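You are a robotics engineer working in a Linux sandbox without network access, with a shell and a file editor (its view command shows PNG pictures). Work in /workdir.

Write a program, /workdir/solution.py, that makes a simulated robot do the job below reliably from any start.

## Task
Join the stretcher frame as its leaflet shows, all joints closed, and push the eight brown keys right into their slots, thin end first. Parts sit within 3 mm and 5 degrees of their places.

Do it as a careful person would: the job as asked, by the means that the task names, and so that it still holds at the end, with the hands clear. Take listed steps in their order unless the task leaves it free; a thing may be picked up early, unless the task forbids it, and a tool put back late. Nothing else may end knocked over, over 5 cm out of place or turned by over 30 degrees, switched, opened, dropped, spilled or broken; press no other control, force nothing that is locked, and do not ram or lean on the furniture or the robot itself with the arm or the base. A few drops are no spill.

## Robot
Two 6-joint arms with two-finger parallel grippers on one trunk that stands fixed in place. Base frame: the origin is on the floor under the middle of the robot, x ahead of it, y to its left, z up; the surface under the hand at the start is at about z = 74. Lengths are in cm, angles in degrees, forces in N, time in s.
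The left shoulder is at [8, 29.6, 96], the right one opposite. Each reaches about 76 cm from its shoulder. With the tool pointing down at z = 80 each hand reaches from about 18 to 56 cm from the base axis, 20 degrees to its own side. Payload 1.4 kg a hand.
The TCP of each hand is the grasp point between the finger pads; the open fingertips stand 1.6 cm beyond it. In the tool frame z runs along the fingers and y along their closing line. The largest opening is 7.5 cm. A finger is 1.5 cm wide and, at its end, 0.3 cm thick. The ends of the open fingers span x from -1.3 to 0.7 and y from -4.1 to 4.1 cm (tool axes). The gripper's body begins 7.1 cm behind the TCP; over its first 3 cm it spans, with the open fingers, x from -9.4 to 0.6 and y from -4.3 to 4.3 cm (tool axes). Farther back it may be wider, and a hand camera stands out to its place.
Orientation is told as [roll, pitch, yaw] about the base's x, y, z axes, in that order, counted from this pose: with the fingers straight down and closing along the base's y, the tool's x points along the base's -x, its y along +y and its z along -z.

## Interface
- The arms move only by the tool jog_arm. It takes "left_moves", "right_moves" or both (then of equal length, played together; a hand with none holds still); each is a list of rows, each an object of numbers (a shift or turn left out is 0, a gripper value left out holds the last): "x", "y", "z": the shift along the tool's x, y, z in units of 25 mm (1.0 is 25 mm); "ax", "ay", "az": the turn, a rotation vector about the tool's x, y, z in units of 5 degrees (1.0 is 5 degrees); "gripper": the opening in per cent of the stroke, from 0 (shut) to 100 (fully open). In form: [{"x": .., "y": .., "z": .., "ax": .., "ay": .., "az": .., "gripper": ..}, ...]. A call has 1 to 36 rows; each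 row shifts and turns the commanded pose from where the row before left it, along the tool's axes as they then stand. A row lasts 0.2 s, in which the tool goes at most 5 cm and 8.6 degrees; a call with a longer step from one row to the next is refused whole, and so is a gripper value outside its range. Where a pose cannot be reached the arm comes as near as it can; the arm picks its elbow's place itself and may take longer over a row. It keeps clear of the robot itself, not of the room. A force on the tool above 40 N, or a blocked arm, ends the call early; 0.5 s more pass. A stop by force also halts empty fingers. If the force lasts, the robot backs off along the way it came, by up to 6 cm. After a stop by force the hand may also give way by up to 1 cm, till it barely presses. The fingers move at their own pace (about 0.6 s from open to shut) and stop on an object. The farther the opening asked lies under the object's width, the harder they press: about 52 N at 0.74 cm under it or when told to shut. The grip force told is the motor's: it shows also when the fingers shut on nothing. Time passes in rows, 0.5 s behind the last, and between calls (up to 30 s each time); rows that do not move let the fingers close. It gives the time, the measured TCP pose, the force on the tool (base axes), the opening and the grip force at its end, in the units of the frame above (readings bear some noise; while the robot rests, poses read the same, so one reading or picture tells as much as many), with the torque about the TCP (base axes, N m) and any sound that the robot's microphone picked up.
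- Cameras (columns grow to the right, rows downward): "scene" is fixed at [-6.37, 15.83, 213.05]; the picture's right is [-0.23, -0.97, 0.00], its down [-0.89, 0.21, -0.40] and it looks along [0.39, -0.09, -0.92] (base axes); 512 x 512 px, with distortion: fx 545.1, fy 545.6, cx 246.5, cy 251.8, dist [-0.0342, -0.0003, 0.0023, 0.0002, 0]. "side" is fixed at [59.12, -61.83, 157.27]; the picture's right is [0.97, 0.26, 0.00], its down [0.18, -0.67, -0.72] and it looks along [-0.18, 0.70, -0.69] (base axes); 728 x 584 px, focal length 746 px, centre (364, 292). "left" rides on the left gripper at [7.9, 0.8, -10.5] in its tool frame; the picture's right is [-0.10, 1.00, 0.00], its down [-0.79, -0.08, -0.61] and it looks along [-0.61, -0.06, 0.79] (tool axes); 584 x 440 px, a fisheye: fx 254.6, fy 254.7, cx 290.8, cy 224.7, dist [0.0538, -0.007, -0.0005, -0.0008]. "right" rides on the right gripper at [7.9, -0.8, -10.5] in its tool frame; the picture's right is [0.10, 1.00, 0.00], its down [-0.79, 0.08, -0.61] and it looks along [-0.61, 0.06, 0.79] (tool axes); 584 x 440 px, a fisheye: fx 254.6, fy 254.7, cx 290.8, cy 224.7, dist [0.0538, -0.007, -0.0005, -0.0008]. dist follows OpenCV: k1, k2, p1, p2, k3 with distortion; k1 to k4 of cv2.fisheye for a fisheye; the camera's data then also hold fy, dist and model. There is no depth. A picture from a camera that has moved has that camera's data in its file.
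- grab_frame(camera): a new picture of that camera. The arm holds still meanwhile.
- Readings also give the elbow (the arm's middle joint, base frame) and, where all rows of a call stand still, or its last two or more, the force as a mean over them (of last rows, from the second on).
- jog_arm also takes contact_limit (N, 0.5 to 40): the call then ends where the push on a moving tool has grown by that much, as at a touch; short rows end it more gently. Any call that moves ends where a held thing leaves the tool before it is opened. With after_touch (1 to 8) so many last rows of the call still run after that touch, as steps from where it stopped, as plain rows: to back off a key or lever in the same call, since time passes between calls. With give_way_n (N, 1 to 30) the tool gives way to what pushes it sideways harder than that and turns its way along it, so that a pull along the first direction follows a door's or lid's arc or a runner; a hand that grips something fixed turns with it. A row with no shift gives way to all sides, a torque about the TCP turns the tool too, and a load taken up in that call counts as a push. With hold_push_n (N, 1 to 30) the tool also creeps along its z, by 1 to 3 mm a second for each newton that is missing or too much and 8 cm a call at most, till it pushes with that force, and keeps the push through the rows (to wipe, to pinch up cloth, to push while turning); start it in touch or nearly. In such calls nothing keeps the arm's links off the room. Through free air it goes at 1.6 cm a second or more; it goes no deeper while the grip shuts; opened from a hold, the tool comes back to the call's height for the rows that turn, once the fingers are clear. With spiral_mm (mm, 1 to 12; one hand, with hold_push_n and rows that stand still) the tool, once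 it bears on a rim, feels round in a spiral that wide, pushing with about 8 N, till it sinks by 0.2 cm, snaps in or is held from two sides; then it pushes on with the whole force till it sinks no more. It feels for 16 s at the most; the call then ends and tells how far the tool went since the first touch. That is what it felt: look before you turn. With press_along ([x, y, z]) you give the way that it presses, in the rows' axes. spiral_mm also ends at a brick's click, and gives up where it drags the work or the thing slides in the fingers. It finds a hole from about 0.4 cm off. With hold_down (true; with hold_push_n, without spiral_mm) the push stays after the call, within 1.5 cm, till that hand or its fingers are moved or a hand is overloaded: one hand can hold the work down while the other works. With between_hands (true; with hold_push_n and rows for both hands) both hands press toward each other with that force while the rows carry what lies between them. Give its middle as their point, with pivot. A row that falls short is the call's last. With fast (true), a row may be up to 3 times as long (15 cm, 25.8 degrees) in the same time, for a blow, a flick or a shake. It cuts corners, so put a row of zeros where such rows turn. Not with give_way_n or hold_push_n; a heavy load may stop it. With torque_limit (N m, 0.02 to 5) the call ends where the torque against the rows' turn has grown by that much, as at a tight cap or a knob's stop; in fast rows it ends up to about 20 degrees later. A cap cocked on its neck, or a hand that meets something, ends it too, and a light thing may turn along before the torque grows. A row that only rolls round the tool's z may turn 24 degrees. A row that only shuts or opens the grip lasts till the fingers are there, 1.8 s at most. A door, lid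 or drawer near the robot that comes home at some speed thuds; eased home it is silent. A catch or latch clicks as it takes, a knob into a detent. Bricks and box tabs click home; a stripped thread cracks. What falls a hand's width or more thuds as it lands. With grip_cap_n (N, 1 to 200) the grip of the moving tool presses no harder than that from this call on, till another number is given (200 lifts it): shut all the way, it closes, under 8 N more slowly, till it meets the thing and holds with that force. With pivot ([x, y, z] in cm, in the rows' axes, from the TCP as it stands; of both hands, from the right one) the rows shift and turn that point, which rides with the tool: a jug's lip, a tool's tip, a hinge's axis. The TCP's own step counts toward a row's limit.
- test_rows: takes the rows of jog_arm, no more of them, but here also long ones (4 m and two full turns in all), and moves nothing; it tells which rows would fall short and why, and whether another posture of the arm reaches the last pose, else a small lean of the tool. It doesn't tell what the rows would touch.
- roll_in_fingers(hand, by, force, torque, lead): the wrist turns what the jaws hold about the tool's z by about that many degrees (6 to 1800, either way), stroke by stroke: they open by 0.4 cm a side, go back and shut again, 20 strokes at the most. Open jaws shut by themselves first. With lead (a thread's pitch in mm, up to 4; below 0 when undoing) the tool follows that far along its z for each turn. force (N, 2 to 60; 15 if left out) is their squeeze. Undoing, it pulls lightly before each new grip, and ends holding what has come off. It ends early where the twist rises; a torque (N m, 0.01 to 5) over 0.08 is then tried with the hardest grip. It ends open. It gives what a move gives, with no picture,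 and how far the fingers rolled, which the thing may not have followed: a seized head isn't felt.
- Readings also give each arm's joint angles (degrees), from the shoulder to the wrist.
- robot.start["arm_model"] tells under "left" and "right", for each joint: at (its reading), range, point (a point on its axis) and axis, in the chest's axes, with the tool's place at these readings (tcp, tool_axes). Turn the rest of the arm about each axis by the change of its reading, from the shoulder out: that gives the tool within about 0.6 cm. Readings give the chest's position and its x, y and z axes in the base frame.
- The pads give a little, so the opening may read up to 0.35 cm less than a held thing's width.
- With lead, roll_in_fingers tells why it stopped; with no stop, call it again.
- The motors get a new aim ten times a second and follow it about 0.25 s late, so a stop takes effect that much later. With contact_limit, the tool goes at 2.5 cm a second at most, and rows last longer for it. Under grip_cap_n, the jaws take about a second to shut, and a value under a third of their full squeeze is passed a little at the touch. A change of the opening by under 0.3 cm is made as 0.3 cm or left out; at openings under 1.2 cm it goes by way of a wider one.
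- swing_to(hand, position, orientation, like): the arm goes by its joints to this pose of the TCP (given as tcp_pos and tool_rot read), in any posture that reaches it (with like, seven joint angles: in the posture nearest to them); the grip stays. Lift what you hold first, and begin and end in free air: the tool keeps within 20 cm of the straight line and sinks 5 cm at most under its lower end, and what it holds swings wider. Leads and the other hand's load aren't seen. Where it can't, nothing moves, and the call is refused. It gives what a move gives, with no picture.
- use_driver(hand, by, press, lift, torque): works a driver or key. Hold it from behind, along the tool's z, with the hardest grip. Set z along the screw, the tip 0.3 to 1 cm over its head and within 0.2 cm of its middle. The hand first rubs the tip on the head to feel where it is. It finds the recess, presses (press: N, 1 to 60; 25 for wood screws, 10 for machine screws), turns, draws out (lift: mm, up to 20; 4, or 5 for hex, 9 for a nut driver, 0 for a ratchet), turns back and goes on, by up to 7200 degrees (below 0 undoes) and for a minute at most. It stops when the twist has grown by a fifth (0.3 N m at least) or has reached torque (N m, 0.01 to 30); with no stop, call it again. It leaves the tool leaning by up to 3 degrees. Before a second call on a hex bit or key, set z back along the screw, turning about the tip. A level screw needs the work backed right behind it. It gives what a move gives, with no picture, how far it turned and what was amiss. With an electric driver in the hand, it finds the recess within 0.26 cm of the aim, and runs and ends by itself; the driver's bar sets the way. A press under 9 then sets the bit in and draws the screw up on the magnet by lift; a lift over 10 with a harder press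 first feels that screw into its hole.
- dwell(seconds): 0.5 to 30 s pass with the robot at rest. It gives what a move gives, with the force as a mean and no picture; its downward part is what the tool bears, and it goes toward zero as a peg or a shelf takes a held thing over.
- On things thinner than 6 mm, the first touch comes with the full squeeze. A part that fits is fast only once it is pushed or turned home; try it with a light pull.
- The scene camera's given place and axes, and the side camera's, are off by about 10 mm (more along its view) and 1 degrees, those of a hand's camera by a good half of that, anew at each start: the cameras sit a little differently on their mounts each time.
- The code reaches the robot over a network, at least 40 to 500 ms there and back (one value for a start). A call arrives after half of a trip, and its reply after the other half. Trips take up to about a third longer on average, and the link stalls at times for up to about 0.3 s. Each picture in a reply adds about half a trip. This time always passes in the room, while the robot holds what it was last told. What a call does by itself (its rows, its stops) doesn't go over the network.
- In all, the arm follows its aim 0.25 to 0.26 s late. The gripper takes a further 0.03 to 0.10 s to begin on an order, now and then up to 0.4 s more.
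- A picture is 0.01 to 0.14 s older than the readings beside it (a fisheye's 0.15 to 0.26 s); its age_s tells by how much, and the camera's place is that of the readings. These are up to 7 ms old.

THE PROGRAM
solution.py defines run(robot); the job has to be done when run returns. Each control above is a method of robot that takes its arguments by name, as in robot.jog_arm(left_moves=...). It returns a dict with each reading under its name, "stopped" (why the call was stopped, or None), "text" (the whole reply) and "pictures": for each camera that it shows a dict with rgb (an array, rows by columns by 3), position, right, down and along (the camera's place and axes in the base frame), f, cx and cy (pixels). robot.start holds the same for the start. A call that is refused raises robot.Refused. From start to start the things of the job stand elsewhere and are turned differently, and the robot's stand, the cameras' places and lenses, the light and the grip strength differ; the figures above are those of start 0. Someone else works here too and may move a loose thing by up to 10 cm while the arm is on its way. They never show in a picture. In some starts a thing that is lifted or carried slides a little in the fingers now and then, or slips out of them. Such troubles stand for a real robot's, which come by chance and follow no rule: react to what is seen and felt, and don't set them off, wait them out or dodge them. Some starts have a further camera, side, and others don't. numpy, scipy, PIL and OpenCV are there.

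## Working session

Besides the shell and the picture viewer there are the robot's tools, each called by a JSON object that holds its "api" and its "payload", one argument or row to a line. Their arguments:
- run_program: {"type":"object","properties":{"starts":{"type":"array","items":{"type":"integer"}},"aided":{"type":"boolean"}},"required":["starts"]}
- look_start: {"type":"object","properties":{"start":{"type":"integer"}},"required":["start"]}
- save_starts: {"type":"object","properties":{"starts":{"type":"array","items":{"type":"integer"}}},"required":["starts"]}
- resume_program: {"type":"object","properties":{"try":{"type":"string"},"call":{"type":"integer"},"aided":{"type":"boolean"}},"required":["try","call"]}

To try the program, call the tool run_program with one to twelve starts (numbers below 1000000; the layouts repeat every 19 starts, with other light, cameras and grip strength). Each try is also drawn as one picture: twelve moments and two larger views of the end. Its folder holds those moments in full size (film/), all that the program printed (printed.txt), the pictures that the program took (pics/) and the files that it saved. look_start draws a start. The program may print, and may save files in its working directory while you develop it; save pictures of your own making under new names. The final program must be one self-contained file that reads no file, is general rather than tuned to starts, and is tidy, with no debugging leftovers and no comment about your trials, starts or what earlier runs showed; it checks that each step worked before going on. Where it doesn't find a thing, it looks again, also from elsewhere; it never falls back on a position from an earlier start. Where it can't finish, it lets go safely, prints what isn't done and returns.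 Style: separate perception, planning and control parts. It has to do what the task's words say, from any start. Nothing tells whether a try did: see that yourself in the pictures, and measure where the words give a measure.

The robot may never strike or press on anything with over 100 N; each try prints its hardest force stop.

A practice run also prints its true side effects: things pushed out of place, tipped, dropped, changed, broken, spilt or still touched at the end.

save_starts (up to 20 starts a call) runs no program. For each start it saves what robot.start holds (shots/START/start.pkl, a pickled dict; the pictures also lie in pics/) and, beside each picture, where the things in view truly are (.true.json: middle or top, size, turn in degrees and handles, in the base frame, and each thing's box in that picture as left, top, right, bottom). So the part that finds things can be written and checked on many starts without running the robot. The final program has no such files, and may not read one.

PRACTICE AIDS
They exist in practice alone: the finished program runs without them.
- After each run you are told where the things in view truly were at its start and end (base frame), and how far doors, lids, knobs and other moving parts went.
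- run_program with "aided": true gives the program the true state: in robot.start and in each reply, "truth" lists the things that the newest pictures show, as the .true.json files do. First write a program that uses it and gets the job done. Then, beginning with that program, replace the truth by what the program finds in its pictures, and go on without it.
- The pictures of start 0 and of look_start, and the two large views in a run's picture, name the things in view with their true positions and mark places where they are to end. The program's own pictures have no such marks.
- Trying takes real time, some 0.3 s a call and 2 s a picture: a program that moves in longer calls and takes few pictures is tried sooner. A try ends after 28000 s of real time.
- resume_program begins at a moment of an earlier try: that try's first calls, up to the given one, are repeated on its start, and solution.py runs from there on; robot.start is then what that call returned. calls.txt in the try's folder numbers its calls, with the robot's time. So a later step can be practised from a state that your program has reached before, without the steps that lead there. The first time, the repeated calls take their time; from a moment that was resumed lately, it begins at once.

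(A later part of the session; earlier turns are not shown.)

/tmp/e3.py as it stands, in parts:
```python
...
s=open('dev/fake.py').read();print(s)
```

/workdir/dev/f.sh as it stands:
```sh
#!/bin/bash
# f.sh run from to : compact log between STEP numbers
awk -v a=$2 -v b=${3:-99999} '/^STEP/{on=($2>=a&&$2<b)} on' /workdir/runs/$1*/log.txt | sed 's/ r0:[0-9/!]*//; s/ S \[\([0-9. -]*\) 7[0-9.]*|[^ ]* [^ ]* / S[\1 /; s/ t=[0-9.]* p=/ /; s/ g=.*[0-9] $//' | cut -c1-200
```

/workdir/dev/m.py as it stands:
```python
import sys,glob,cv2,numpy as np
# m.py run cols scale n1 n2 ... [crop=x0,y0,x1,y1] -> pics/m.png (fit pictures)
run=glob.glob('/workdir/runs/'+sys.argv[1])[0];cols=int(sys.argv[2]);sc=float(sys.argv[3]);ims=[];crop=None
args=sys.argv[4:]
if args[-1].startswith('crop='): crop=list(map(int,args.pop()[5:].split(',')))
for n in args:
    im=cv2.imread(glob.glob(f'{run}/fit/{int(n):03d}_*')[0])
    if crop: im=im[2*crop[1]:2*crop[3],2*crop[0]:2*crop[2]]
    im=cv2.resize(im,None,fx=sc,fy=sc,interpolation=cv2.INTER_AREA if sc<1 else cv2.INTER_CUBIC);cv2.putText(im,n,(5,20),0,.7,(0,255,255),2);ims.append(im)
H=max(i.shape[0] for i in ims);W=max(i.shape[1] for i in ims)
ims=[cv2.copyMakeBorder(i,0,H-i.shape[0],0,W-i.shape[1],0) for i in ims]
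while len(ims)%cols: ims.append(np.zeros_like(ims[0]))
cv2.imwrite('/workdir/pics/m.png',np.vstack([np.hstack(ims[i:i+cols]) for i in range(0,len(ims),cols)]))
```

```bash
cd /workdir && cat > dev/s.sh <<'E'
#!/bin/bash
# s.sh run : one line per run, with distinct setbacks
for d in /workdir/runs/$1*; do echo "== $(basename $d) $(grep -E '^(END|CRASH)' $d/log.txt | cut -c1-210)"; grep '^SETBACK' $d/log.txt | sed "s/, 'g'//g; s/'//g" | awk '{n=$2;$1="";$2="";k=substr($0,1,60) substr($0,index($0,"["));if(!(k in c)){o[++m]=k};c[k]++;if(c[k]<5)a[k]=a[k]" "n} END{for(i=1;i<=m;i++)print "   " c[o[i]]"x @"a[o[i]]":" o[i]}' | cut -c1-200; done
E
chmod +x dev/s.sh; dev/f.sh 028_start2 20 81 | grep -v '^    look' | cut -c1-170
```

```text
STEP 20 t=54.2 L1(34.6,0.6,-91)f3.6 S2(62.6,1.3,89)f7.0 s3(44.0,33.4,13)f2.2 s4(48.7,-6.1,-27)f1.9 b5(65.6,31.5,41)f0.0
  survey
      #21 l n=19 [17.09, 52.06, 96.82] r=[-0.6, 1.4, 1.6] F=[0.8, 0.4, -0.9] w=7.5
STEP 22 t=59.0 L1(34.5,0.6,-91)f3.6 S2(62.5,1.3,89)f7.0 s3(44.0,33.4,13)f2.2 s4(48.7,-6.1,-27)f1.9 b5(65.6,31.5,41)f0.0
 bring L1[34.55 0.55 75.70|-0.0 0.0 -90.8]
  take L1[34.55 0.55 75.70|-0.0 0.0 -90.8] left hold(at0.1 flip0 p0 sk0)
      #23 l n=26 [33.83, 1.38, 81.16] r=[-1.5, 0.0, -89.6] F=[-0.8, 2.0, -0.3] w=4.8
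      #25 l n=4 [33.98, 1.09, 79.71] r=[-1.5, -0.1, -89.6] F=[-0.5, 0.5, 0.2] w=4.8
      #26 l n=1 [34.0, 1.17, 79.62] r=[-1.5, -0.1, -89.5] F=[-0.4, -0.5, 0.4] w=4.8
      #27 l n=8 [33.91, 1.2, 76.16] r=[-1.5, -0.1, -89.5] F=[0.5, 0.8, 0.5] w=4.8
      #28 l n=2 [33.93, 1.25, 76.03] r=[-1.5, 0.1, -89.5] F=[0.1, -0.4, 2.2] w=3.18
      #29 l n=3 [33.99, 1.16, 76.73] r=[-1.4, -0.1, -89.5] F=[2.1, -2.3, -3.8] w=3.18
      held L1 [34.59 0.54 76.22|-0.1 -0.1 -90.9] grip [0.06 0.01 0.30|180.0 -0.0 -179.8] T[34.0, 1.0, 76.2] 90.0
      #31 l n=5 [29.51, 4.22, 77.33] r=[-1.5, -0.1, -92.4] F=[-0.8, 0.8, -2.3] w=3.18
      held L1 [30.19 3.59 76.96|0.1 0.0 -93.7] grip [0.04 0.02 0.30|-180.0 -0.1 -179.8] T[29.6, 4.1, 77.0] 87.0
  lay left [30.15 3.56 75.70|0.0 0.0 -94.0]
      #33 l n=4 [29.52, 4.02, 76.33] r=[-1.3, -0.3, -92.5] F=[-0.5, -0.4, -2.2] w=3.18
      #34 l n=1 [29.48, 4.1, 76.12] r=[-1.3, -0.3, -92.5] F=[0.0, 0.4, -1.7] w=3.18
      #35 l n=2 [29.39, 4.23, 76.07] r=[-1.5, -0.1, -92.5] F=[0.1, 1.2, -0.4] w=4.47
      #36 l n=6 [29.37, 4.25, 80.24] r=[-1.5, -0.1, -92.5] F=[0.0, -0.6, -0.4] w=4.47
STEP 37 t=84.8 L1(30.1,3.5,-94)f3.6 S2(62.6,1.3,89)f8.0 s3(44.0,33.4,13)f2.2 s4(48.7,-6.1,-27)f8.0 b5(65.7,31.5,41)f0.0
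 bring S2[62.57 1.29 75.70|-0.0 -0.0 88.7]
 bring s4[48.71 -6.10 75.70|-0.0 0.0 -26.8]
  take s4[48.71 -6.10 75.70|-0.0 0.0 -26.8] right hold(at-1.4 flip0 p0 sk0)
      #38 l n=24 [17.22, 51.78, 96.83] r=[-0.9, 1.4, 1.4] F=[-0.1, -0.9, -0.1] w=4.47
      #39 r n=26 [46.91, -4.28, 81.29] r=[0.8, -2.0, -24.2] F=[0.0, -0.8, 0.2] w=4.8
      #41 r n=4 [46.8, -4.14, 79.61] r=[0.9, -2.0, -24.9] F=[-0.7, 0.2, 0.3] w=4.8
      #42 r n=1 [46.63, -4.16, 79.45] r=[0.7, -1.8, -24.9] F=[0.3, 0.4, 0.4] w=4.8
      #43 r n=1 [46.85, -4.02, 79.65] r=[1.0, -2.1, -24.9] F=[-2.0, -2.2, -0.1] w=4.8
      #44 r n=8 [46.7, -3.97, 76.17] r=[0.8, -1.9, -24.9] F=[0.2, -0.3, 1.3] w=4.8
      #45 r n=2 [46.71, -3.99, 76.17] r=[0.7, -1.8, -25.0] F=[-2.1, -1.5, 0.8] w=3.18
      #46 r n=3 [46.73, -3.97, 76.67] r=[0.6, -1.8, -24.9] F=[-0.1, 0.6, -1.7] w=3.18
      held s4 [48.65 -6.04 76.09|-0.5 0.5 -26.9] grip [-1.36 0.01 0.47|-180.0 -0.4 179.7] T[48.2, -5.4, 76.1] 64.0
      #48 r n=8 [38.77, -4.88, 77.29] r=[0.0, -2.2, -2.3] F=[1.8, 2.3, -1.8] w=3.18
      held s4 [40.82 -6.34 76.78|-0.4 0.6 -4.5] grip [-1.35 0.02 0.49|-179.9 -0.7 179.6] T[40.4, -5.8, 76.8] 86.0
  lay right [40.69 -6.40 75.70|0.0 0.0 -4.0]
      #50 r n=1 [38.6, -5.03, 77.32] r=[0.5, -2.9, -2.1] F=[3.2, 1.2, -0.7] w=3.18
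      #51 r n=3 [38.72, -4.91, 76.5] r=[0.7, -3.1, -1.8] F=[0.4, 0.9, -0.1] w=3.18
      #52 r n=1 [38.62, -4.89, 76.33] r=[0.6, -3.1, -1.8] F=[0.5, 0.8, -0.1] w=3.18
      #53 r n=2 [38.52, -4.92, 76.26] r=[0.6, -3.0, -1.7] F=[0.2, 0.0, 0.3] w=4.47
      #54 r n=6 [38.55, -4.95, 80.25] r=[0.6, -3.0, -1.7] F=[0.1, -1.7, -0.7] w=4.47
STEP 55 t=114.3 L1(30.1,3.5,-94)f3.6 S2(62.5,1.3,89)f8.0 s3(44.0,33.4,13)f2.2 s4(40.7,-6.4,-5)f8.0 b5(65.6,31.5,41)f0.0
 bring S2[62.50 1.27 75.70|-0.0 -0.0 88.7]
  take S2[62.50 1.27 75.70|-0.0 -0.0 88.7] left hold(at3.1 flip0 p-12 sk-21)
      #56 r n=25 [17.41, -52.12, 97.05] r=[-2.8, 0.9, 2.0] F=[0.8, 0.6, 0.4] w=4.47
      #57 l n=27 [60.53, 6.56, 81.87] r=[-20.3, 11.9, 85.5] F=[-3.1, 0.5, -0.6] w=5.19
      #59 l n=4 [60.49, 6.08, 80.14] r=[-20.3, 12.1, 85.4] F=[-1.0, 0.3, 0.3] w=5.19
      #61 l n=1 [60.38, 6.04, 79.99] r=[-20.2, 12.1, 85.4] F=[-1.0, 0.4, -0.1] w=5.19
      #62 l n=1 [60.47, 6.14, 80.03] r=[-20.3, 12.1, 85.5] F=[-1.6, 0.2, 0.9] w=5.19
      #63 l n=8 [62.01, 5.48, 76.86] r=[-20.5, 12.2, 85.4] F=[-3.5, 1.3, 1.1] w=5.19
      #64 l n=1 [61.77, 5.46, 76.58] r=[-20.3, 12.1, 85.4] F=[3.2, 0.3, 0.8] w=5.19
      #65 l n=1 [61.81, 5.48, 76.66] r=[-20.3, 12.1, 85.4] F=[0.4, -0.6, -1.0] w=5.19
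      #66 l n=2 [61.8, 5.41, 76.93] r=[-20.0, 12.3, 85.5] F=[-2.4, 1.2, 0.2] w=3.18
      #67 l n=3 [61.48, 5.6, 77.22] r=[-19.1, 11.9, 85.8] F=[0.5, -0.5, -3.2] w=3.18
      held S2 [62.07 1.09 76.31|-19.9 -0.2 88.4] grip [3.50 0.03 1.80|-179.9 11.8 -179.7] T[61.6, 2.3, 76.3] -91.0
      #69 l n=8 [52.61, 6.63, 78.17] r=[0.4, 11.7, 87.9] F=[2.6, -1.0, -2.6] w=3.18
      held S2 [53.26 2.43 76.77|-11.9 -2.8 86.7] grip [3.33 -0.25 2.06|169.4 13.6 -179.9] T[52.4, 3.3, 76.7] -93.0
  lay left [52.50 2.00 75.70|0.0 0.0 86.0]
SETBACK 70 the arm would be stretched ['join', 'g', 'bring', 'g', 'lay', 'steer', 'nudge', 'play']
  put_down left
      #71 l n=36 [43.26, 14.99, 82.28] r=[4.7, 11.8, -59.8] F=[1.8, 0.1, -2.1] w=3.18 g=53.9 EVENT ['heard: thud, thud']
      #72 l n=19 [52.54, 26.97, 78.93] r=[12.0, 13.7, -120.0] F=[-4.1, -3.2, 10.6] w=3.18
      held S2 [55.53 29.34 78.69|1.9 7.5 -122.8] grip [3.74 -0.25 1.84|169.4 7.5 -179.9] T[54.6, 29.5, 78.8] 58.0
  lay left [54.43 29.53 75.70|0.0 0.0 -124.0]
      #74 l n=6 [52.0, 27.62, 79.27] r=[10.4, 7.8, -122.1] F=[0.9, 0.2, 2.0] w=3.18
      #75 l n=2 [51.29, 27.33, 79.34] r=[9.6, 6.3, -121.5] F=[1.3, 0.2, 0.6] w=3.18
      #76 l n=7 [51.47, 27.39, 78.92] r=[9.3, 6.9, -121.4] F=[0.8, -1.0, 4.2] w=3.18 g=54.0 EVENT ["stopped in row 5 (left hand): the force on the tool changed by as much
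      #77 l n=2 [51.49, 27.41, 78.97] r=[9.3, 7.1, -121.4] F=[-0.7, -0.5, 0.0] w=4.5
      #78 l n=2 [51.03, 27.26, 80.11] r=[9.4, 6.7, -121.6] F=[1.0, -0.3, -1.1] w=4.5
STEP 79 t=160.3 L1(30.1,3.5,-94)f4.6 S2(54.4,29.9,-124)f8.0 s4(40.7,-6.4,-5)f8.0 b5(65.6,31.5,41)f0.0
  view [43.98 33.38 74.  ]
      #80 l n=21 [41.03, 30.51, 87.56] r=[-0.9, 1.8, 0.9] F=[1.1, -0.8, -0.6] w=7.5
```

View /workdir/runs/028_start2/film.png

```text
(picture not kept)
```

```bash
cd /workdir && cat src/45_eyes* && grep -n 'look \(68\|70\|73\) ' runs/028_start2/log.txt; python3 dev/m.py 028_start2 2 0.6 68 70 73 79
```

```text
# ======================================================================================
# Perception: the bench's free area, and keeping every part in sight
# ======================================================================================

CELL = 0.25
MAP_X, MAP_Y = np.arange(5, 100, CELL), np.arange(-70, 80, CELL)
SURE_HEIGHT, TALLEST = 79.5, 93.0       # an unknown thing is taken to reach the first, and may reach the second
KEY_HEIGHTS = KEY_THICK / 2 + np.array([TABLE_Z + RACK_TOP, TABLE_Z, BAR_TOP, TABLE_Z + RACK_PLATE])


def cells_of(points):
    """Index of the map's cells under points."""
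    return tuple(np.clip(((points[..., k] - axis[0]) / CELL + 0.5).astype(np.int32), 0, len(axis) - 1)
                 for k, axis in enumerate((MAP_X, MAP_Y)))


class Terrain:
    """Where the bench is bare, and how high the things that aren't the job's may reach, from a scene picture."""

    def __init__(self, view, things):
        bare = (view.colours.bench > 0.5) | (cv2.dilate(silhouette(view, things), disc(3)) > 0)
        bare = cv2.morphologyEx(bare.astype(np.uint8), cv2.MORPH_CLOSE, disc(3))
        bare = cv2.morphologyEx(bare, cv2.MORPH_OPEN, disc(3)) * view.usable
        self.top = np.full((len(MAP_X), len(MAP_Y)), TALLEST, np.float32)
        for z in (90, 87, 84, 82, SURE_HEIGHT, TABLE_Z):
            self.top[overhead(view, bare, MAP_X, MAP_Y, z) > 0.5] = z
        green = overhead(view, view.colours.bench, MAP_X, MAP_Y, TABLE_Z) > 0.5
        green = cv2.morphologyEx(green.astype(np.uint8), cv2.MORPH_OPEN, disc(2))
        columns = green.sum(0) * CELL > 15
        ys, starts = MAP_Y[columns], MAP_X[green.argmax(0)[columns]]
        lines = lattice(np.arange(10, 45, 0.2), np.linspace(-0.06, 0.06, 25))
        votes = np.exp(-((lines[:, :1] + lines[:, 1:] * ys - starts) / 0.3) ** 2).sum(1)
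        front, slope = lines[votes.argmax()]
        inward = MAP_X[:, None] - front - slope * MAP_Y
        self.bench = (self.top == TABLE_Z) & (inward > 0) & (MAP_Y > ys.min()) & (MAP_Y < ys.max())
        self.top[inward < 1.5] = TABLE_Z


class Eyes:
    """Takes pictures, keeps the world up to date with them and finds parts that are not where they were."""

    def __init__(self, robot):
        self.robot, self.world = robot, World(robot.start)
        self.terrain = None

    def look(self, camera):
        world = self.world
        view = world.view_of(camera, self.robot.grab_frame(camera=camera)["pictures"][camera])
        misfits = world.observe(view, world.things)
        found = [thing for thing in misfits if self.follow(view, thing)]
        found += self.find_lost(view)
        if found:
            world.observe(view, found)
        self.tell_apart(view)
        return view

    def survey(self):
        """Looks at the whole bench from the fixed camera."""
        view = self.look("scene")
        if self.terrain is None or not any(thing.lost for thing in self.world.all):
            self.terrain = Terrain(view, self.world.things)

    def follow(self, view, thing):
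        """Tries for a thing that doesn't fit its place whether it lies close by; it is lost if it is plainly gone."""
        if thing.holder:
            return self.follow_load(view, thing)
        if thing.shown < 15 or not (view.hand or absent(view, thing)):
            return False
        body = snapped(view, thing.shape, thing.pose, [b for b in view.bodies if b is not thing])
        if view.hand and body.share > 0.7 and body.matched >= 15:
            self.world.loosen([thing], (0.5, 0.5, 0, 0, 0, 4))
            thing.pose = body.pose
            return True
        if thing.shape is not RACK and absent(view, thing):
            thing.lost = True
            self.world.update(view)
        return False

    def follow_load(self, view, thing):
        """Finds a part that has slid or tipped in the fingers."""
        tool, others = thing.holder.tool, [body for body in view.bodies if body is not thing]
        tip = 15 if thing.shape is KEY else 5
        slips = lattice([0], [0], (0, 0.5) if thing.shape is KEY else (0, 0.7, 1.4, 2.1), [0], (0, tip, -tip), [0])
        body = max((snapped(view, thing.shape, tool @ nudged(pose(), slip) @ thing.grip, others,
                            (0.8, 0.1, 0.4, 1.0, tip / 2, 1.0)) for slip in slips), key=lambda b: b.merit)
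        if body.share > 0.6:
            thing.grip = inverse(tool) @ body.pose
            self.world.carry()
        self.world.loosen([thing], (0.5, 0.1, 0.3, 2, 3, 2), tool)
        return True

    def find_lost(self, view):
        """Searches a picture for the lost things: near their last place, or all over the bench."""
        found = []
        for group in ([self.world.rack], self.world.longs, self.world.pieces, self.world.keys):
            lost = [thing for thing in group if thing.lost]
            if not lost:
                continue
            if group is self.world.keys and not self.world.rack.lost and all(key.pose is None for key in lost):
                centre, radius = self.world.rack.pose[:3, 3], 12
            elif view.hand:
                centre, radius = apply(view.pose, (0, 0, view.pose[2, 3] - TABLE_Z)), 22
            else:
                centre, radius = np.array([52.0, 8.0]), 50
            for body in sorted(self.sightings(view, lost[0].shape, centre, radius), key=lambda b: -b.merit):
                if lost and self.may_lie(body.shape, body.pose):
                    thing = min(lost, key=lambda t: 0 if t.pose is None else norm(t.pose[:2, 3] - body.pose[:2, 3]))
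                    self.adopt(view, thing, body)
                    found.append(thing)
                    lost.remove(thing)
        return found

    def sightings(self, view, shape, centre, radius):
        """Yields the bodies of this kind that a picture shows beside those that are accounted for."""
        heights = KEY_HEIGHTS if shape is KEY else [TABLE_Z if shape is RACK else BAR_Z]
        shapes = (SHORT, BRACE) if shape in (SHORT, BRACE) else (shape,)
        for height in heights:
            for rough in itertools.islice(search(view, shapes[0], height, view.bodies, centre, radius), 14):
                if not self.may_lie(shape, rough):
                    continue
                body = max((snapped(view, kind, rough @ flat(0, 0, 0, end), view.bodies)
                            for kind in shapes for end in ((0, 180) if shape is KEY else (0,))), key=lambda b: b.merit)
                if body.merit > (0.5 if view.hand else 0.25 if shape is RACK else 0.4) and body.matched >= 8:
                    yield body

    def may_lie(self, shape, where):
        """Whether there is room for a thing at this pose and, for a key, something for it to lie on."""
        spine = apply(where, lattice(np.linspace(-0.7, 0.7, 9) * shape.half[0], [0], [0]))
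        support = TABLE_Z
        for other in self.world.things:
            local = np.abs(apply(inverse(other.pose), spine))
            over = (local[:, :2] < other.shape.half[:2]).all(1) & (other.holder is None)
            if over.any() and (shape is not KEY or other.shape is KEY):
                return False
            if over[4]:
                on_rail = abs(local[4, 1] - RAIL_AT) < RAIL_WIDTH / 2
                support = TABLE_Z + (RACK_TOP if on_rail else RACK_PLATE) if other.shape is RACK else BAR_TOP
        if shape is not KEY:
            return True
        ring = cells_of(apply(where, lattice((-2.5, 0, 2.5), (-2, 2), [0])))
        if support == TABLE_Z and (self.terrain is None or self.terrain.bench[ring].mean() < 0.8):
            return False
        return abs(where[2, 3] - KEY_THICK / 2 - support) < 0.1

    def adopt(self, view, thing, body):
        """Takes a body that was found in a picture for a lost thing."""
        where = body.pose
        if thing.pose is not None and thing.shape is not KEY and where[:3, 0] @ thing.pose[:3, 0] < 0:
            where = where @ flat(0, 0, 0, 180)
        rough = 3.0 if thing.pose is None else 1.5
        askew = (0.3, 4, 4) if thing.shape is KEY and thing.pose is not None else (0.003, 0.02, 0.02)
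        if thing.pose is None:
            thing.shape = body.shape
        self.world.put(thing, where, (rough, rough, *askew, 6))
        thing.facing = 0.0
        self.world.update(view)

    def tell_apart(self, view):
        """Gathers evidence on which bar is stamped, which piece is the brace and where the holes face."""
        world = self.world
        seen = [thing for thing in view.seen if not thing.holder and not thing.lost]
        for bar in set(seen) & set(world.longs):
            bar.stamp = max(bar.stamp, stamp_cue(view, bar))
        if not self.brace_known():
            for piece in set(seen) & set(world.pieces):
                others = [body for body in view.bodies if body is not piece]
                brace, short = (snapped(view, shape, piece.pose, others) for shape in (BRACE, SHORT))
                piece.narrow += (brace.merit - short.merit) * min(short.shown / 100, 1)
            for piece in world.pieces:
                shape = BRACE if piece is max(world.pieces, key=lambda p: p.narrow) else SHORT
                if shape is not piece.shape and not piece.lost:
                    world.loosen([piece], (0.3, 0.3, 0, 0, 0, 1))
                piece.shape = shape
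        for bar in seen:
            if view.hand and bar.shape in (LONG, SHORT):
                bar.facing = min(bar.facing + hole_cue(view, bar), 8.0)
                if bar.facing < 0:
                    bar.pose, bar.facing = bar.pose @ flat(0, 0, 0, 180), -bar.facing

    def brace_known(self):
        second, first = sorted(piece.narrow for piece in self.world.pieces)[1:]
        return first - second > 0.8

    def stamp_known(self):
        other, stamped = sorted(bar.stamp for bar in self.world.longs)
        return stamped > 0.025 and stamped > 2 * other


104:    look 68 left 0.4s r0:245/265! L1:177/177! S2:105/105 s3:22/22! s4:179/180! b5:33/41!
107:    look 70 left 0.1s r0:245/265! L1:169/181 S2:127/128 s3:22/22! s4:27/27 b5:33/41!
114:    look 73 left 0.3s r0:245/265! L1:169/181! S2:124/127 s4:27/27! b5:165/172 LOST s3
```

View /workdir/pics/m.png

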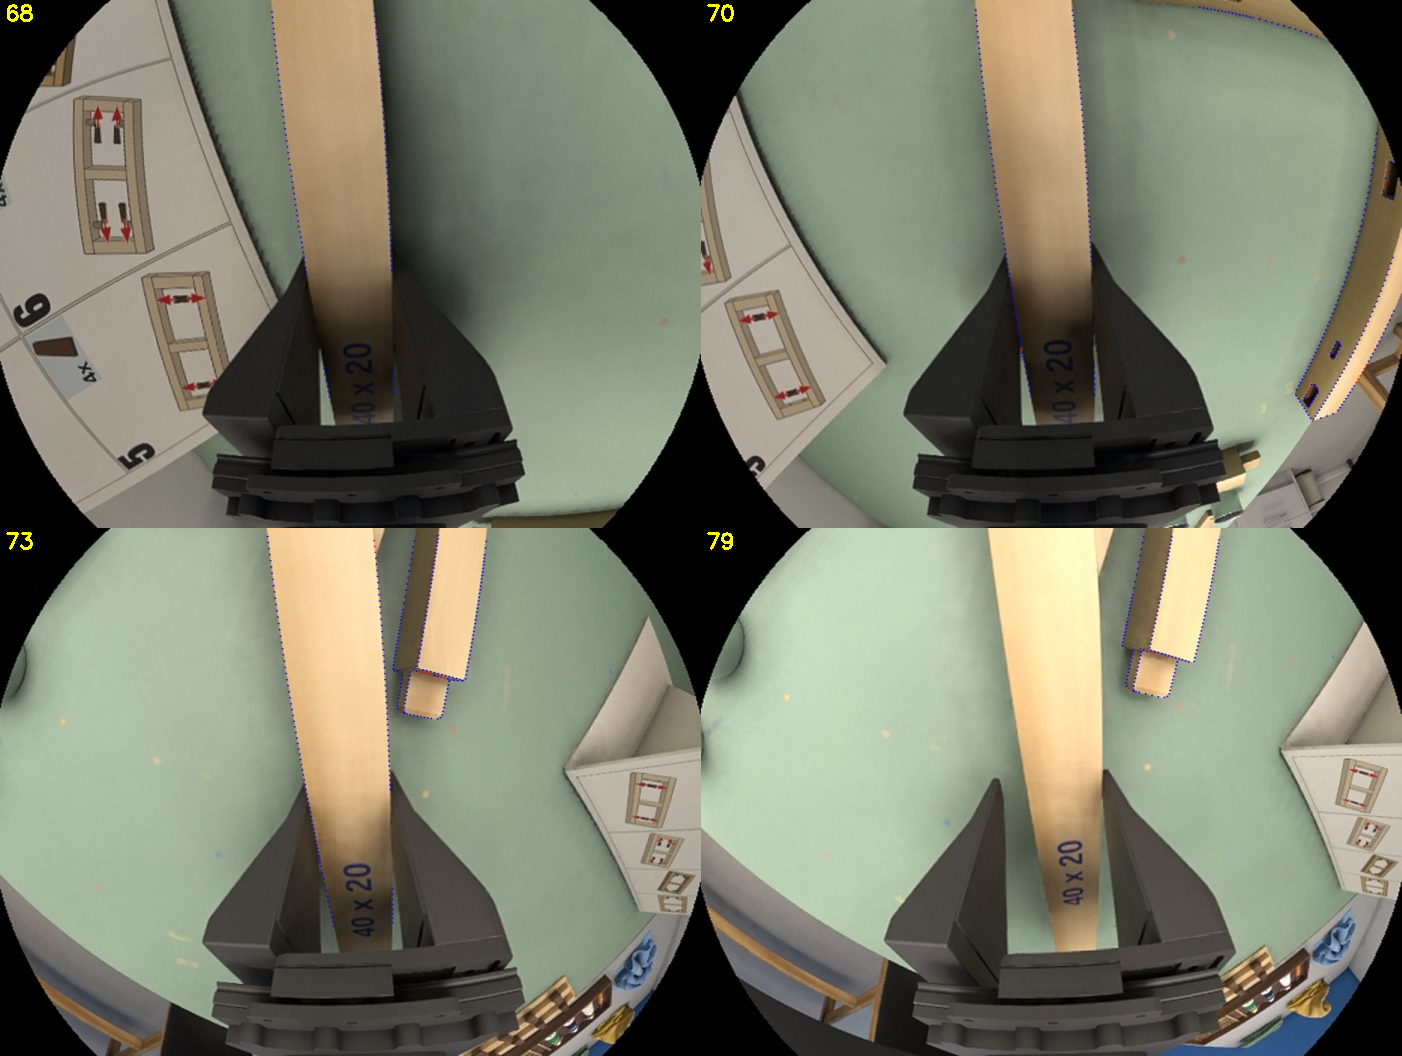

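```bash
cd /workdir && grep -n "def snapped" -A32 src/35_search* && cat src/40_world*
```

```text
73:def snapped(view, shape, where, others, spread=(0.6, 0.6, 0.002, 0.02, 0.02, 4.0)):
74-    """A body of this shape, moved from a rough pose onto the picture's edges; merit tells how well it fits."""
75-    body, axes = Body(shape, where), both(where[:3, :3])
76-    scenery = [Body(other.shape, other.pose, other.rides, traced=False) for other in others]
77-    _, outline = fit(view, [body] + scenery, [body], axes @ spread_of(*spread) @ axes.T,
78-                     (12, 8, 5, 3, 2) if view.fisheye else (4, 3, 2, 2))
79-    body.merit = float(np.mean(outline.good / (1 + (outline.error / 0.4) ** 2))) if body.shown else 0.0
80-    return body
81-
82-
83-def surface(view, body, points):
84-    """Where points on a body's surface lie in the picture, and whether each is in plain sight."""
85-    local = apply(view.local(body), points.reshape(-1, 3))
86-    distance, _, _ = cast(view, view.bodies, unit(local))
87-    pixels = view.pixels(local)
88-    seen = view.inside(pixels) & (np.abs(distance - np.linalg.norm(local, axis=1)) < 0.15)
89-    return pixels.reshape(points.shape[:-1] + (2,)), seen.reshape(points.shape[:-1])
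90-
91-
92-def absent(view, body):
93-    """Whether the place where a body's top should show has plainly not its colour."""
94-    half = body.shape.half
95-    reach = SHORT_HALF if body.shape in (SHORT, BRACE) else half[0]
96-    points = lattice(np.linspace(-0.9, 0.9, 16) * reach, (-0.2 * half[1], 0.2 * half[1]), [half[2]])
97-    pixels, seen = surface(view, body, points)
98-    colour = sample(view.colours.key if body.shape is KEY else view.colours.wood, pixels)
99-    return seen.sum() >= 8 and colour[seen].mean() < 0.6
100-
101-
102-def hole_cue(view, body):
103-    """Evidence that a bar's holes are in the face that its pose names (above 0) or in the opposite one.
104-
105-    A face that looks blank counts for little, since a hole seen from above shows its lit floor.
# ======================================================================================
# Perception: one Kalman filter over the arms' errors, the fixed camera and the parts
# ======================================================================================


class Thing(Body):
    """A part that the filter follows. While a hand holds it, grip is its pose in that tool's frame."""

    def __init__(self, shape, state):
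        super().__init__(shape, None)
        self.state = state
        self.lost = True
        self.holder = self.grip = None
        self.facing = 0.0       # evidence that its holes face the way that its pose says
        self.narrow = 0.0       # evidence that it is the brace
        self.stamp = 0.0        # evidence that it bears the stamp


class HandModel:
    """Where a tool truly is, as a linear function of unknown joint offsets, sag, play and mounting errors."""

    SPREAD = np.concatenate([[0.8, 0.8, 0.8, 1.6, 1.6, 1.6],      # joint offsets
                             [0.05, 0.06, 0.3, 0.3],              # sag under gravity
                             [0.04] * 6,                          # play
                             [0.15, 0.15, 0.15, 0.3, 0.3, 0.3],   # tool
                             [1.0, 1.0, 0.3, 0.2, 0.2, 0.9],      # arm's base
                             [0.06, 0.06],                        # link lengths
                             [0.05, 0.05, 0.04, 0.1, 0.1, 0.1]])  # what changes from place to place

    def __init__(self, kinematics):
        self.kinematics = kinematics
        self.values = np.zeros(len(self.SPREAD))
        self.values[10:16] = -0.06
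        self.play = np.zeros(6)
        self.joints = self.reading = self.state = None
        self.mount = self.lens = None
        self.opening = 7.5

    def follow(self, joints):
        """Notes on which side of its play each joint lies."""
        if self.joints is not None:
            self.play = np.clip(self.play + (joints - self.joints) / 0.1, -1, 1)
        self.joints = joints

    def effects(self, reading, joints):
        _, axes, points = self.kinematics.forward(joints)
        tcp, matrix = reading[:3, 3], reading[:3, :3]
        turns = np.vstack([np.radians(np.cross(axes, tcp - points).T), axes.T])
        loads = (((points[1] + points[2]) / 2, 1.3, 1), ((points[2] + points[3]) / 2, 1.0, 2),
                 (points[4], 0.6, 3), (apply(reading, (-4, 0, -10)), 1.0, 5))
        torque = [sum(mass * axes[j] @ np.cross(centre - points[j], -0.0981 * UP)
                      for centre, mass, last in loads if j <= last) for j in range(1, 5)]
        links = np.vstack([unit(np.diff(points[1:4], axis=0)).T, np.zeros((3, 2))])
        return np.hstack([turns, turns[:, 1:5] * torque, turns * self.play, both(matrix),
                          lever(tcp - points[0]), links, np.eye(6)])

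    @property
    def tool(self):
        return nudged(self.reading, self.effects(self.reading, self.joints) @ self.values)

    def tool_at(self, joints):
        reading = self.kinematics.forward(joints)[0]
        return nudged(reading, self.effects(reading, joints) @ self.values)

    def reading_for(self, tool):
        """The reading at which the tool will truly have this pose."""
        reading = tool
        for _ in range(3):
            joints = self.kinematics.solve(reading)
            joints[2] = max(joints[2], 20.0)
            reading = nudged(tool, -self.effects(reading, joints) @ self.values)
        return reading

    def joints_for(self, tools):
        """About the joint angles that will be read at these true poses."""
        base = self.kinematics.base
        stand = nudged(pose(base), self.values[22:28]) @ pose(-base)
        mount = nudged(pose(), self.values[16:22])
        return self.kinematics.solve(inverse(stand) @ tools @ inverse(mount)) - self.values[:6]

    def margins(self, tools):
        return self.kinematics.margin(self.joints_for(tools))

    def bulk(self):
        """Rough shapes of the whole arm, to know what it hides from other cameras."""
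        _, _, points = self.kinematics.forward(self.joints)
        tool = self.tool
        bodies = [Body(gripper_shape(round(self.opening, 1), 0.3), tool, traced=False),
                  Body(WRIST_SHAPE, tool, traced=False)]
        for a, b in zip(points[1:3], points[2:4]):
            x = unit(b - a)
            y = unit(np.cross(UP, x))
            bodies.append(Body(LINK_SHAPE, pose((a + b) / 2, np.stack([x, y, np.cross(x, y)], 1)), traced=False))
        return bodies


WRIST_SHAPE = Shape([(box(-11, 2, -6, 6, -28, -12) + box(0, 10, -2.5, 2.5, -16, -8.5), UNKNOWN)], 5.0)
LINK_SHAPE = Shape([(box(-17, 17, -4.5, 4.5, -5, 5), UNKNOWN)], 5.0)


class World:
    """What is believed about the arms and the parts, with one joint covariance."""

    def __init__(self, start):
        self.covariance = np.zeros((0, 0))
        chest = pose(start["chest position"], Rotation.from_matrix(np.array(start["chest axes"]).T).as_matrix())
        self.hands = {name: HandModel(Kinematics(start["arm_model"][name], chest)) for name in HANDS}
        for hand in self.hands.values():
            hand.state = self.extend(spread_of(*hand.SPREAD))
        self.scene_pose = View(start["pictures"]["scene"]).pose
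        self.scene_state = self.extend(spread_of(0.8, 0.8, 1.3, 0.7, 0.7, 0.7))
        self.all = [Thing(shape, self.extend(np.zeros((6, 6))))
                    for shape in [RACK] + [LONG] * 2 + [SHORT] * 3 + [KEY] * 8]
        self.rack, self.longs, self.pieces, self.keys = self.all[0], self.all[1:3], self.all[3:6], self.all[6:]
        self.read(start)
        for name in HANDS:
            self.calibrate_mount(name, start["pictures"][name])

    @property
    def things(self):
        return [thing for thing in self.all if not thing.lost]

    def extend(self, block):
        old, new = len(self.covariance), len(block)
        self.covariance = np.pad(self.covariance, (0, new))
        self.covariance[old:, old:] = block
        return slice(old, old + new)

    def read(self, readings):
        """Takes in the readings after a move."""
        for name, hand in self.hands.items():
            turn = Rotation.from_euler("xyz", readings[name + "_tool_rot"], degrees=True).as_matrix()
            reading = pose(readings[name + "_tcp_pos"], turn @ TOOL_DOWN)
            if hand.reading is not None:
                step = difference(reading, hand.reading)
                kept = np.exp(-norm(step[:3]) / 8 - norm(step[3:]) / 25)
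                local = slice(hand.state.stop - 6, hand.state.stop)
                hand.values[-6:] *= kept
                self.covariance[local] *= kept
                self.covariance[:, local] *= kept
                self.covariance[local, local] += (1 - kept ** 2) * spread_of(*hand.SPREAD[-6:])
            joints = hand.kinematics.solve(reading)
            if joints[2] < 22:
                joints = np.array(readings[name + "_joint angles"])[hand.kinematics.used]
            hand.reading, hand.opening = reading, readings[name + "_grip_width"]
            hand.follow(joints)
        self.carry()

    def carry(self):
        for thing in self.things:
            if thing.holder:
                thing.pose = thing.holder.tool @ thing.grip

    def through_hand(self, hand, point):
        """How the state moves a frame that rides on a tool."""
        rows = np.zeros((6, len(self.covariance)))
        rows[:, hand.state] = lever(point - hand.tool[:3, 3]) @ hand.effects(hand.reading, hand.joints)
        return rows

    def dependence(self, thing):
        """How the state moves a thing."""
        if thing.holder is None:
            return np.eye(len(self.covariance))[thing.state]
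        rows = self.through_hand(thing.holder, thing.pose[:3, 3])
        rows[:, thing.state] = both(thing.holder.tool[:3, :3])
        return rows

    def deviation(self, thing):
        rows = self.dependence(thing)
        return np.sqrt(np.diag(rows @ self.covariance @ rows.T))

    def restate(self, thing, rows):
        change = np.eye(len(self.covariance))
        change[thing.state] = rows
        self.covariance = change @ self.covariance @ change.T

    def attach(self, thing, hand):
        """From now on the thing moves with the hand."""
        rows = self.dependence(thing) - self.through_hand(hand, thing.pose[:3, 3])
        self.restate(thing, both(hand.tool[:3, :3].T) @ rows)
        thing.holder, thing.grip = hand, inverse(hand.tool) @ thing.pose

    def seat(self, thing, spread):
        """The pads have closed on a thing: they centre it between them and turn it parallel to them."""
        grip = thing.grip
        middle = apply(grip, apply(inverse(grip), (0, 0, 1)) * (1, 0, 0))
        turn = np.degrees(np.cross(grip[:3, 1], (0, np.sign(grip[1, 1]), 0)))
        thing.grip = pose(middle * (1, 0, 1), rot(turn)) @ pose(-middle) @ grip
        self.carry()
        self.loosen([thing], spread + np.abs(np.r_[middle * (0, 0.3, 0), 0.3 * turn]), thing.holder.tool)

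    def detach(self, thing):
        self.restate(thing, self.dependence(thing))
        thing.holder = thing.grip = None

    def tie(self, thing, other, where, spread):
        """A thing is known to have this pose by its place on another."""
        self.restate(thing, lever(where[:3, 3] - other.pose[:3, 3]) @ self.dependence(other))
        thing.pose = where
        self.loosen([thing], spread, where)

    def loosen(self, things, spread, frame=None):
        """The things may have moved together by this spread, told in a frame (else about their middle)."""
        if frame is None:
            frame = pose(np.mean([t.pose[:3, 3] for t in things], 0))
        effect = np.zeros((len(self.covariance), 6))
        for thing in things:
            axes = thing.holder.tool[:3, :3].T if thing.holder else np.eye(3)
            effect[thing.state] = both(axes) @ lever(thing.pose[:3, 3] - frame[:3, 3]) @ both(frame[:3, :3])
        self.covariance += effect @ spread_of(*spread) @ effect.T

    def put(self, thing, where, spread):
        """Forgets what was known of a loose thing's pose and takes this one."""
        self.covariance[thing.state] = self.covariance[:, thing.state] = 0
        self.covariance[thing.state, thing.state] = spread_of(*spread)
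        thing.pose, thing.holder, thing.grip, thing.lost = where, None, None, False

    def correct(self, step):
        for hand in self.hands.values():
            hand.values += step[hand.state]
        self.scene_pose = nudged(self.scene_pose, step[self.scene_state])
        for thing in self.things:
            if thing.holder:
                thing.grip = nudged(thing.grip, step[thing.state])
            else:
                thing.pose = nudged(thing.pose, step[thing.state])
        self.carry()

    def measure(self, rows, surprise, spread):
        """Takes in a direct measurement: rows times the state's error is surprise."""
        gain = self.covariance @ rows.T @ np.linalg.inv(rows @ self.covariance @ rows.T + spread_of(*spread))
        self.covariance = self.covariance - gain @ rows @ self.covariance
        self.correct(gain @ surprise)

    def rest(self, things, height):
        """These things lie level at this height."""
        for thing in things:
            surprise = difference(level(thing.pose, height), thing.pose)[2:5]
            self.measure(self.dependence(thing)[2:5], surprise, (0.005, 0.05, 0.05))

    def calibrate_mount(self, name, picture):
        """Finds how the hand's camera sits on the tool from the outline of the fingers."""
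        hand, view = self.hands[name], View(picture)
        fingers = Body(gripper_shape(round(hand.opening, 1)), inverse(view.pose) @ hand.reading, rides=True)
        fit(view, [fingers], [fingers], spread_of(0.5, 0.5, 0.7, 0.3, 0.3, 0.3), (25, 15, 8, 4, 2, 2))
        hand.mount, hand.lens = inverse(fingers.pose), view

    def view_of(self, camera, picture):
        """The picture as a view, with the bodies that hide things from it."""
        view = View(picture)
        view.hand, view.colours = self.hands.get(camera), Colours(view)
        view.covers = [body for name, hand in self.hands.items() if name != camera for body in hand.bulk()]
        if view.hand:
            fingers = gripper_shape(round(view.hand.opening, 1), 0.05)
            view.covers.append(Body(fingers, inverse(view.hand.mount), rides=True, traced=False))
        self.update(view)
        return view

    def update(self, view):
        """Gives a view its camera's pose, how the state moves that, and the bodies, all as now believed."""
        if view.hand:
            view.pose = view.hand.tool @ view.hand.mount
            view.rows = self.through_hand(view.hand, view.pose[:3, 3])
        else:
            view.pose, view.rows = self.scene_pose, np.eye(len(self.covariance))[self.scene_state]
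        view.bodies = self.things + view.covers

    def first_guess(self, view):
        """The camera's pose, searched for widely if it is only roughly known against the things."""
        loose = [thing for thing in self.things if not thing.holder]
        pivot = view.hand.tool[:3, 3] if view.hand else view.pose[:3, 3]
        sways = []
        for thing in loose:
            rows = (lever(pivot - view.pose[:3, 3]) @ view.rows
                    - lever(pivot - thing.pose[:3, 3]) @ self.dependence(thing))
            sways.append(np.sqrt(np.diag(rows @ self.covariance @ rows.T)))
        sway = np.min(sways, 0) if sways else np.zeros(6)
        if not view.hand or sway.max() < 0.5:
            return view.pose
        return inverse(align(view, view.bodies, loose, 1.3 * sway, pivot)) @ view.pose

    def observe(self, view, things):
        """Takes in what a view shows of these things. Gives those that should show but don't fit."""
        self.update(view)
        believed = {thing: thing.pose for thing in [view] + self.things}
        guess = view.pose = self.first_guess(view)
        for thing in self.things:
            thing.traced = thing in things
        counts = np.bincount(Outline(view, view.bodies).body, minlength=len(view.bodies)) if things else ()
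        seen = [thing for thing, count in zip(self.things, counts) if count >= 6]
        misfits, eased = [], []
        while seen:
            for thing in self.things:
                thing.traced = thing in seen
            view.pose, free = guess, [view] + seen
            rows = np.vstack([view.rows] + [self.dependence(thing) for thing in seen])
            noise = np.array((0.012, 0.012, 0.008, 0.08, 0.08, 0.08)) * (1 if view.hand else 4)
            prior = rows @ self.covariance @ rows.T + spread_of(*[0.01] * 3, *[0.03] * 3, *np.tile(noise, len(seen)))
            after, view.outline = fit(view, view.bodies, free, prior, (12, 8, 5, 3, 2) if view.hand else (5, 3, 2, 2),
                                      [believed[thing] for thing in free])
            step = np.concatenate([difference(thing.pose, believed[thing]) for thing in free])
            for thing in seen:
                thing.pose = believed[thing]
            poor = [thing for thing in seen if thing.share < self.least_share(view, thing)]
            moved = self.most_moved(seen, prior, step)
            if poor:
                misfits += poor
                seen = [thing for thing in seen if thing not in poor]
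            elif moved and moved not in eased:
                eased.append(moved)
                self.loosen([moved], (0.3, 0.3, 0.3, 3, 3, 3) if moved.holder else (0.5, 0.5, 0, 0, 0, 3))
            else:
                gain = self.covariance @ rows.T @ np.linalg.inv(prior)
                self.covariance = self.covariance - gain @ (prior - after) @ gain.T
                self.covariance = (self.covariance + self.covariance.T) / 2
                self.correct(gain @ step)
                break
        view.seen += seen
        self.update(view)
        return misfits

    @staticmethod
    def least_share(view, thing):
        """How much of a thing's outline must be found for the fit to count."""
        if not view.hand:
            return 0.35
        return 0.7 if thing.holder and thing.shape is not KEY else 0.55

    @staticmethod
    def most_moved(things, prior, step):
        """The thing, if any, whose own motion explains a surprise far beyond what the prior allows."""
        weights = np.linalg.inv(prior)
        pull, gains = weights @ step, []
        for k, thing in enumerate(things, 1):
            own = 6 * k + (np.arange(6) if thing.holder else np.array([0, 1, 5]))
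            gains.append(pull[own] @ np.linalg.solve(weights[np.ix_(own, own)], pull[own]))
        return things[int(np.argmax(gains))] if max(gains) > 40 else None
```

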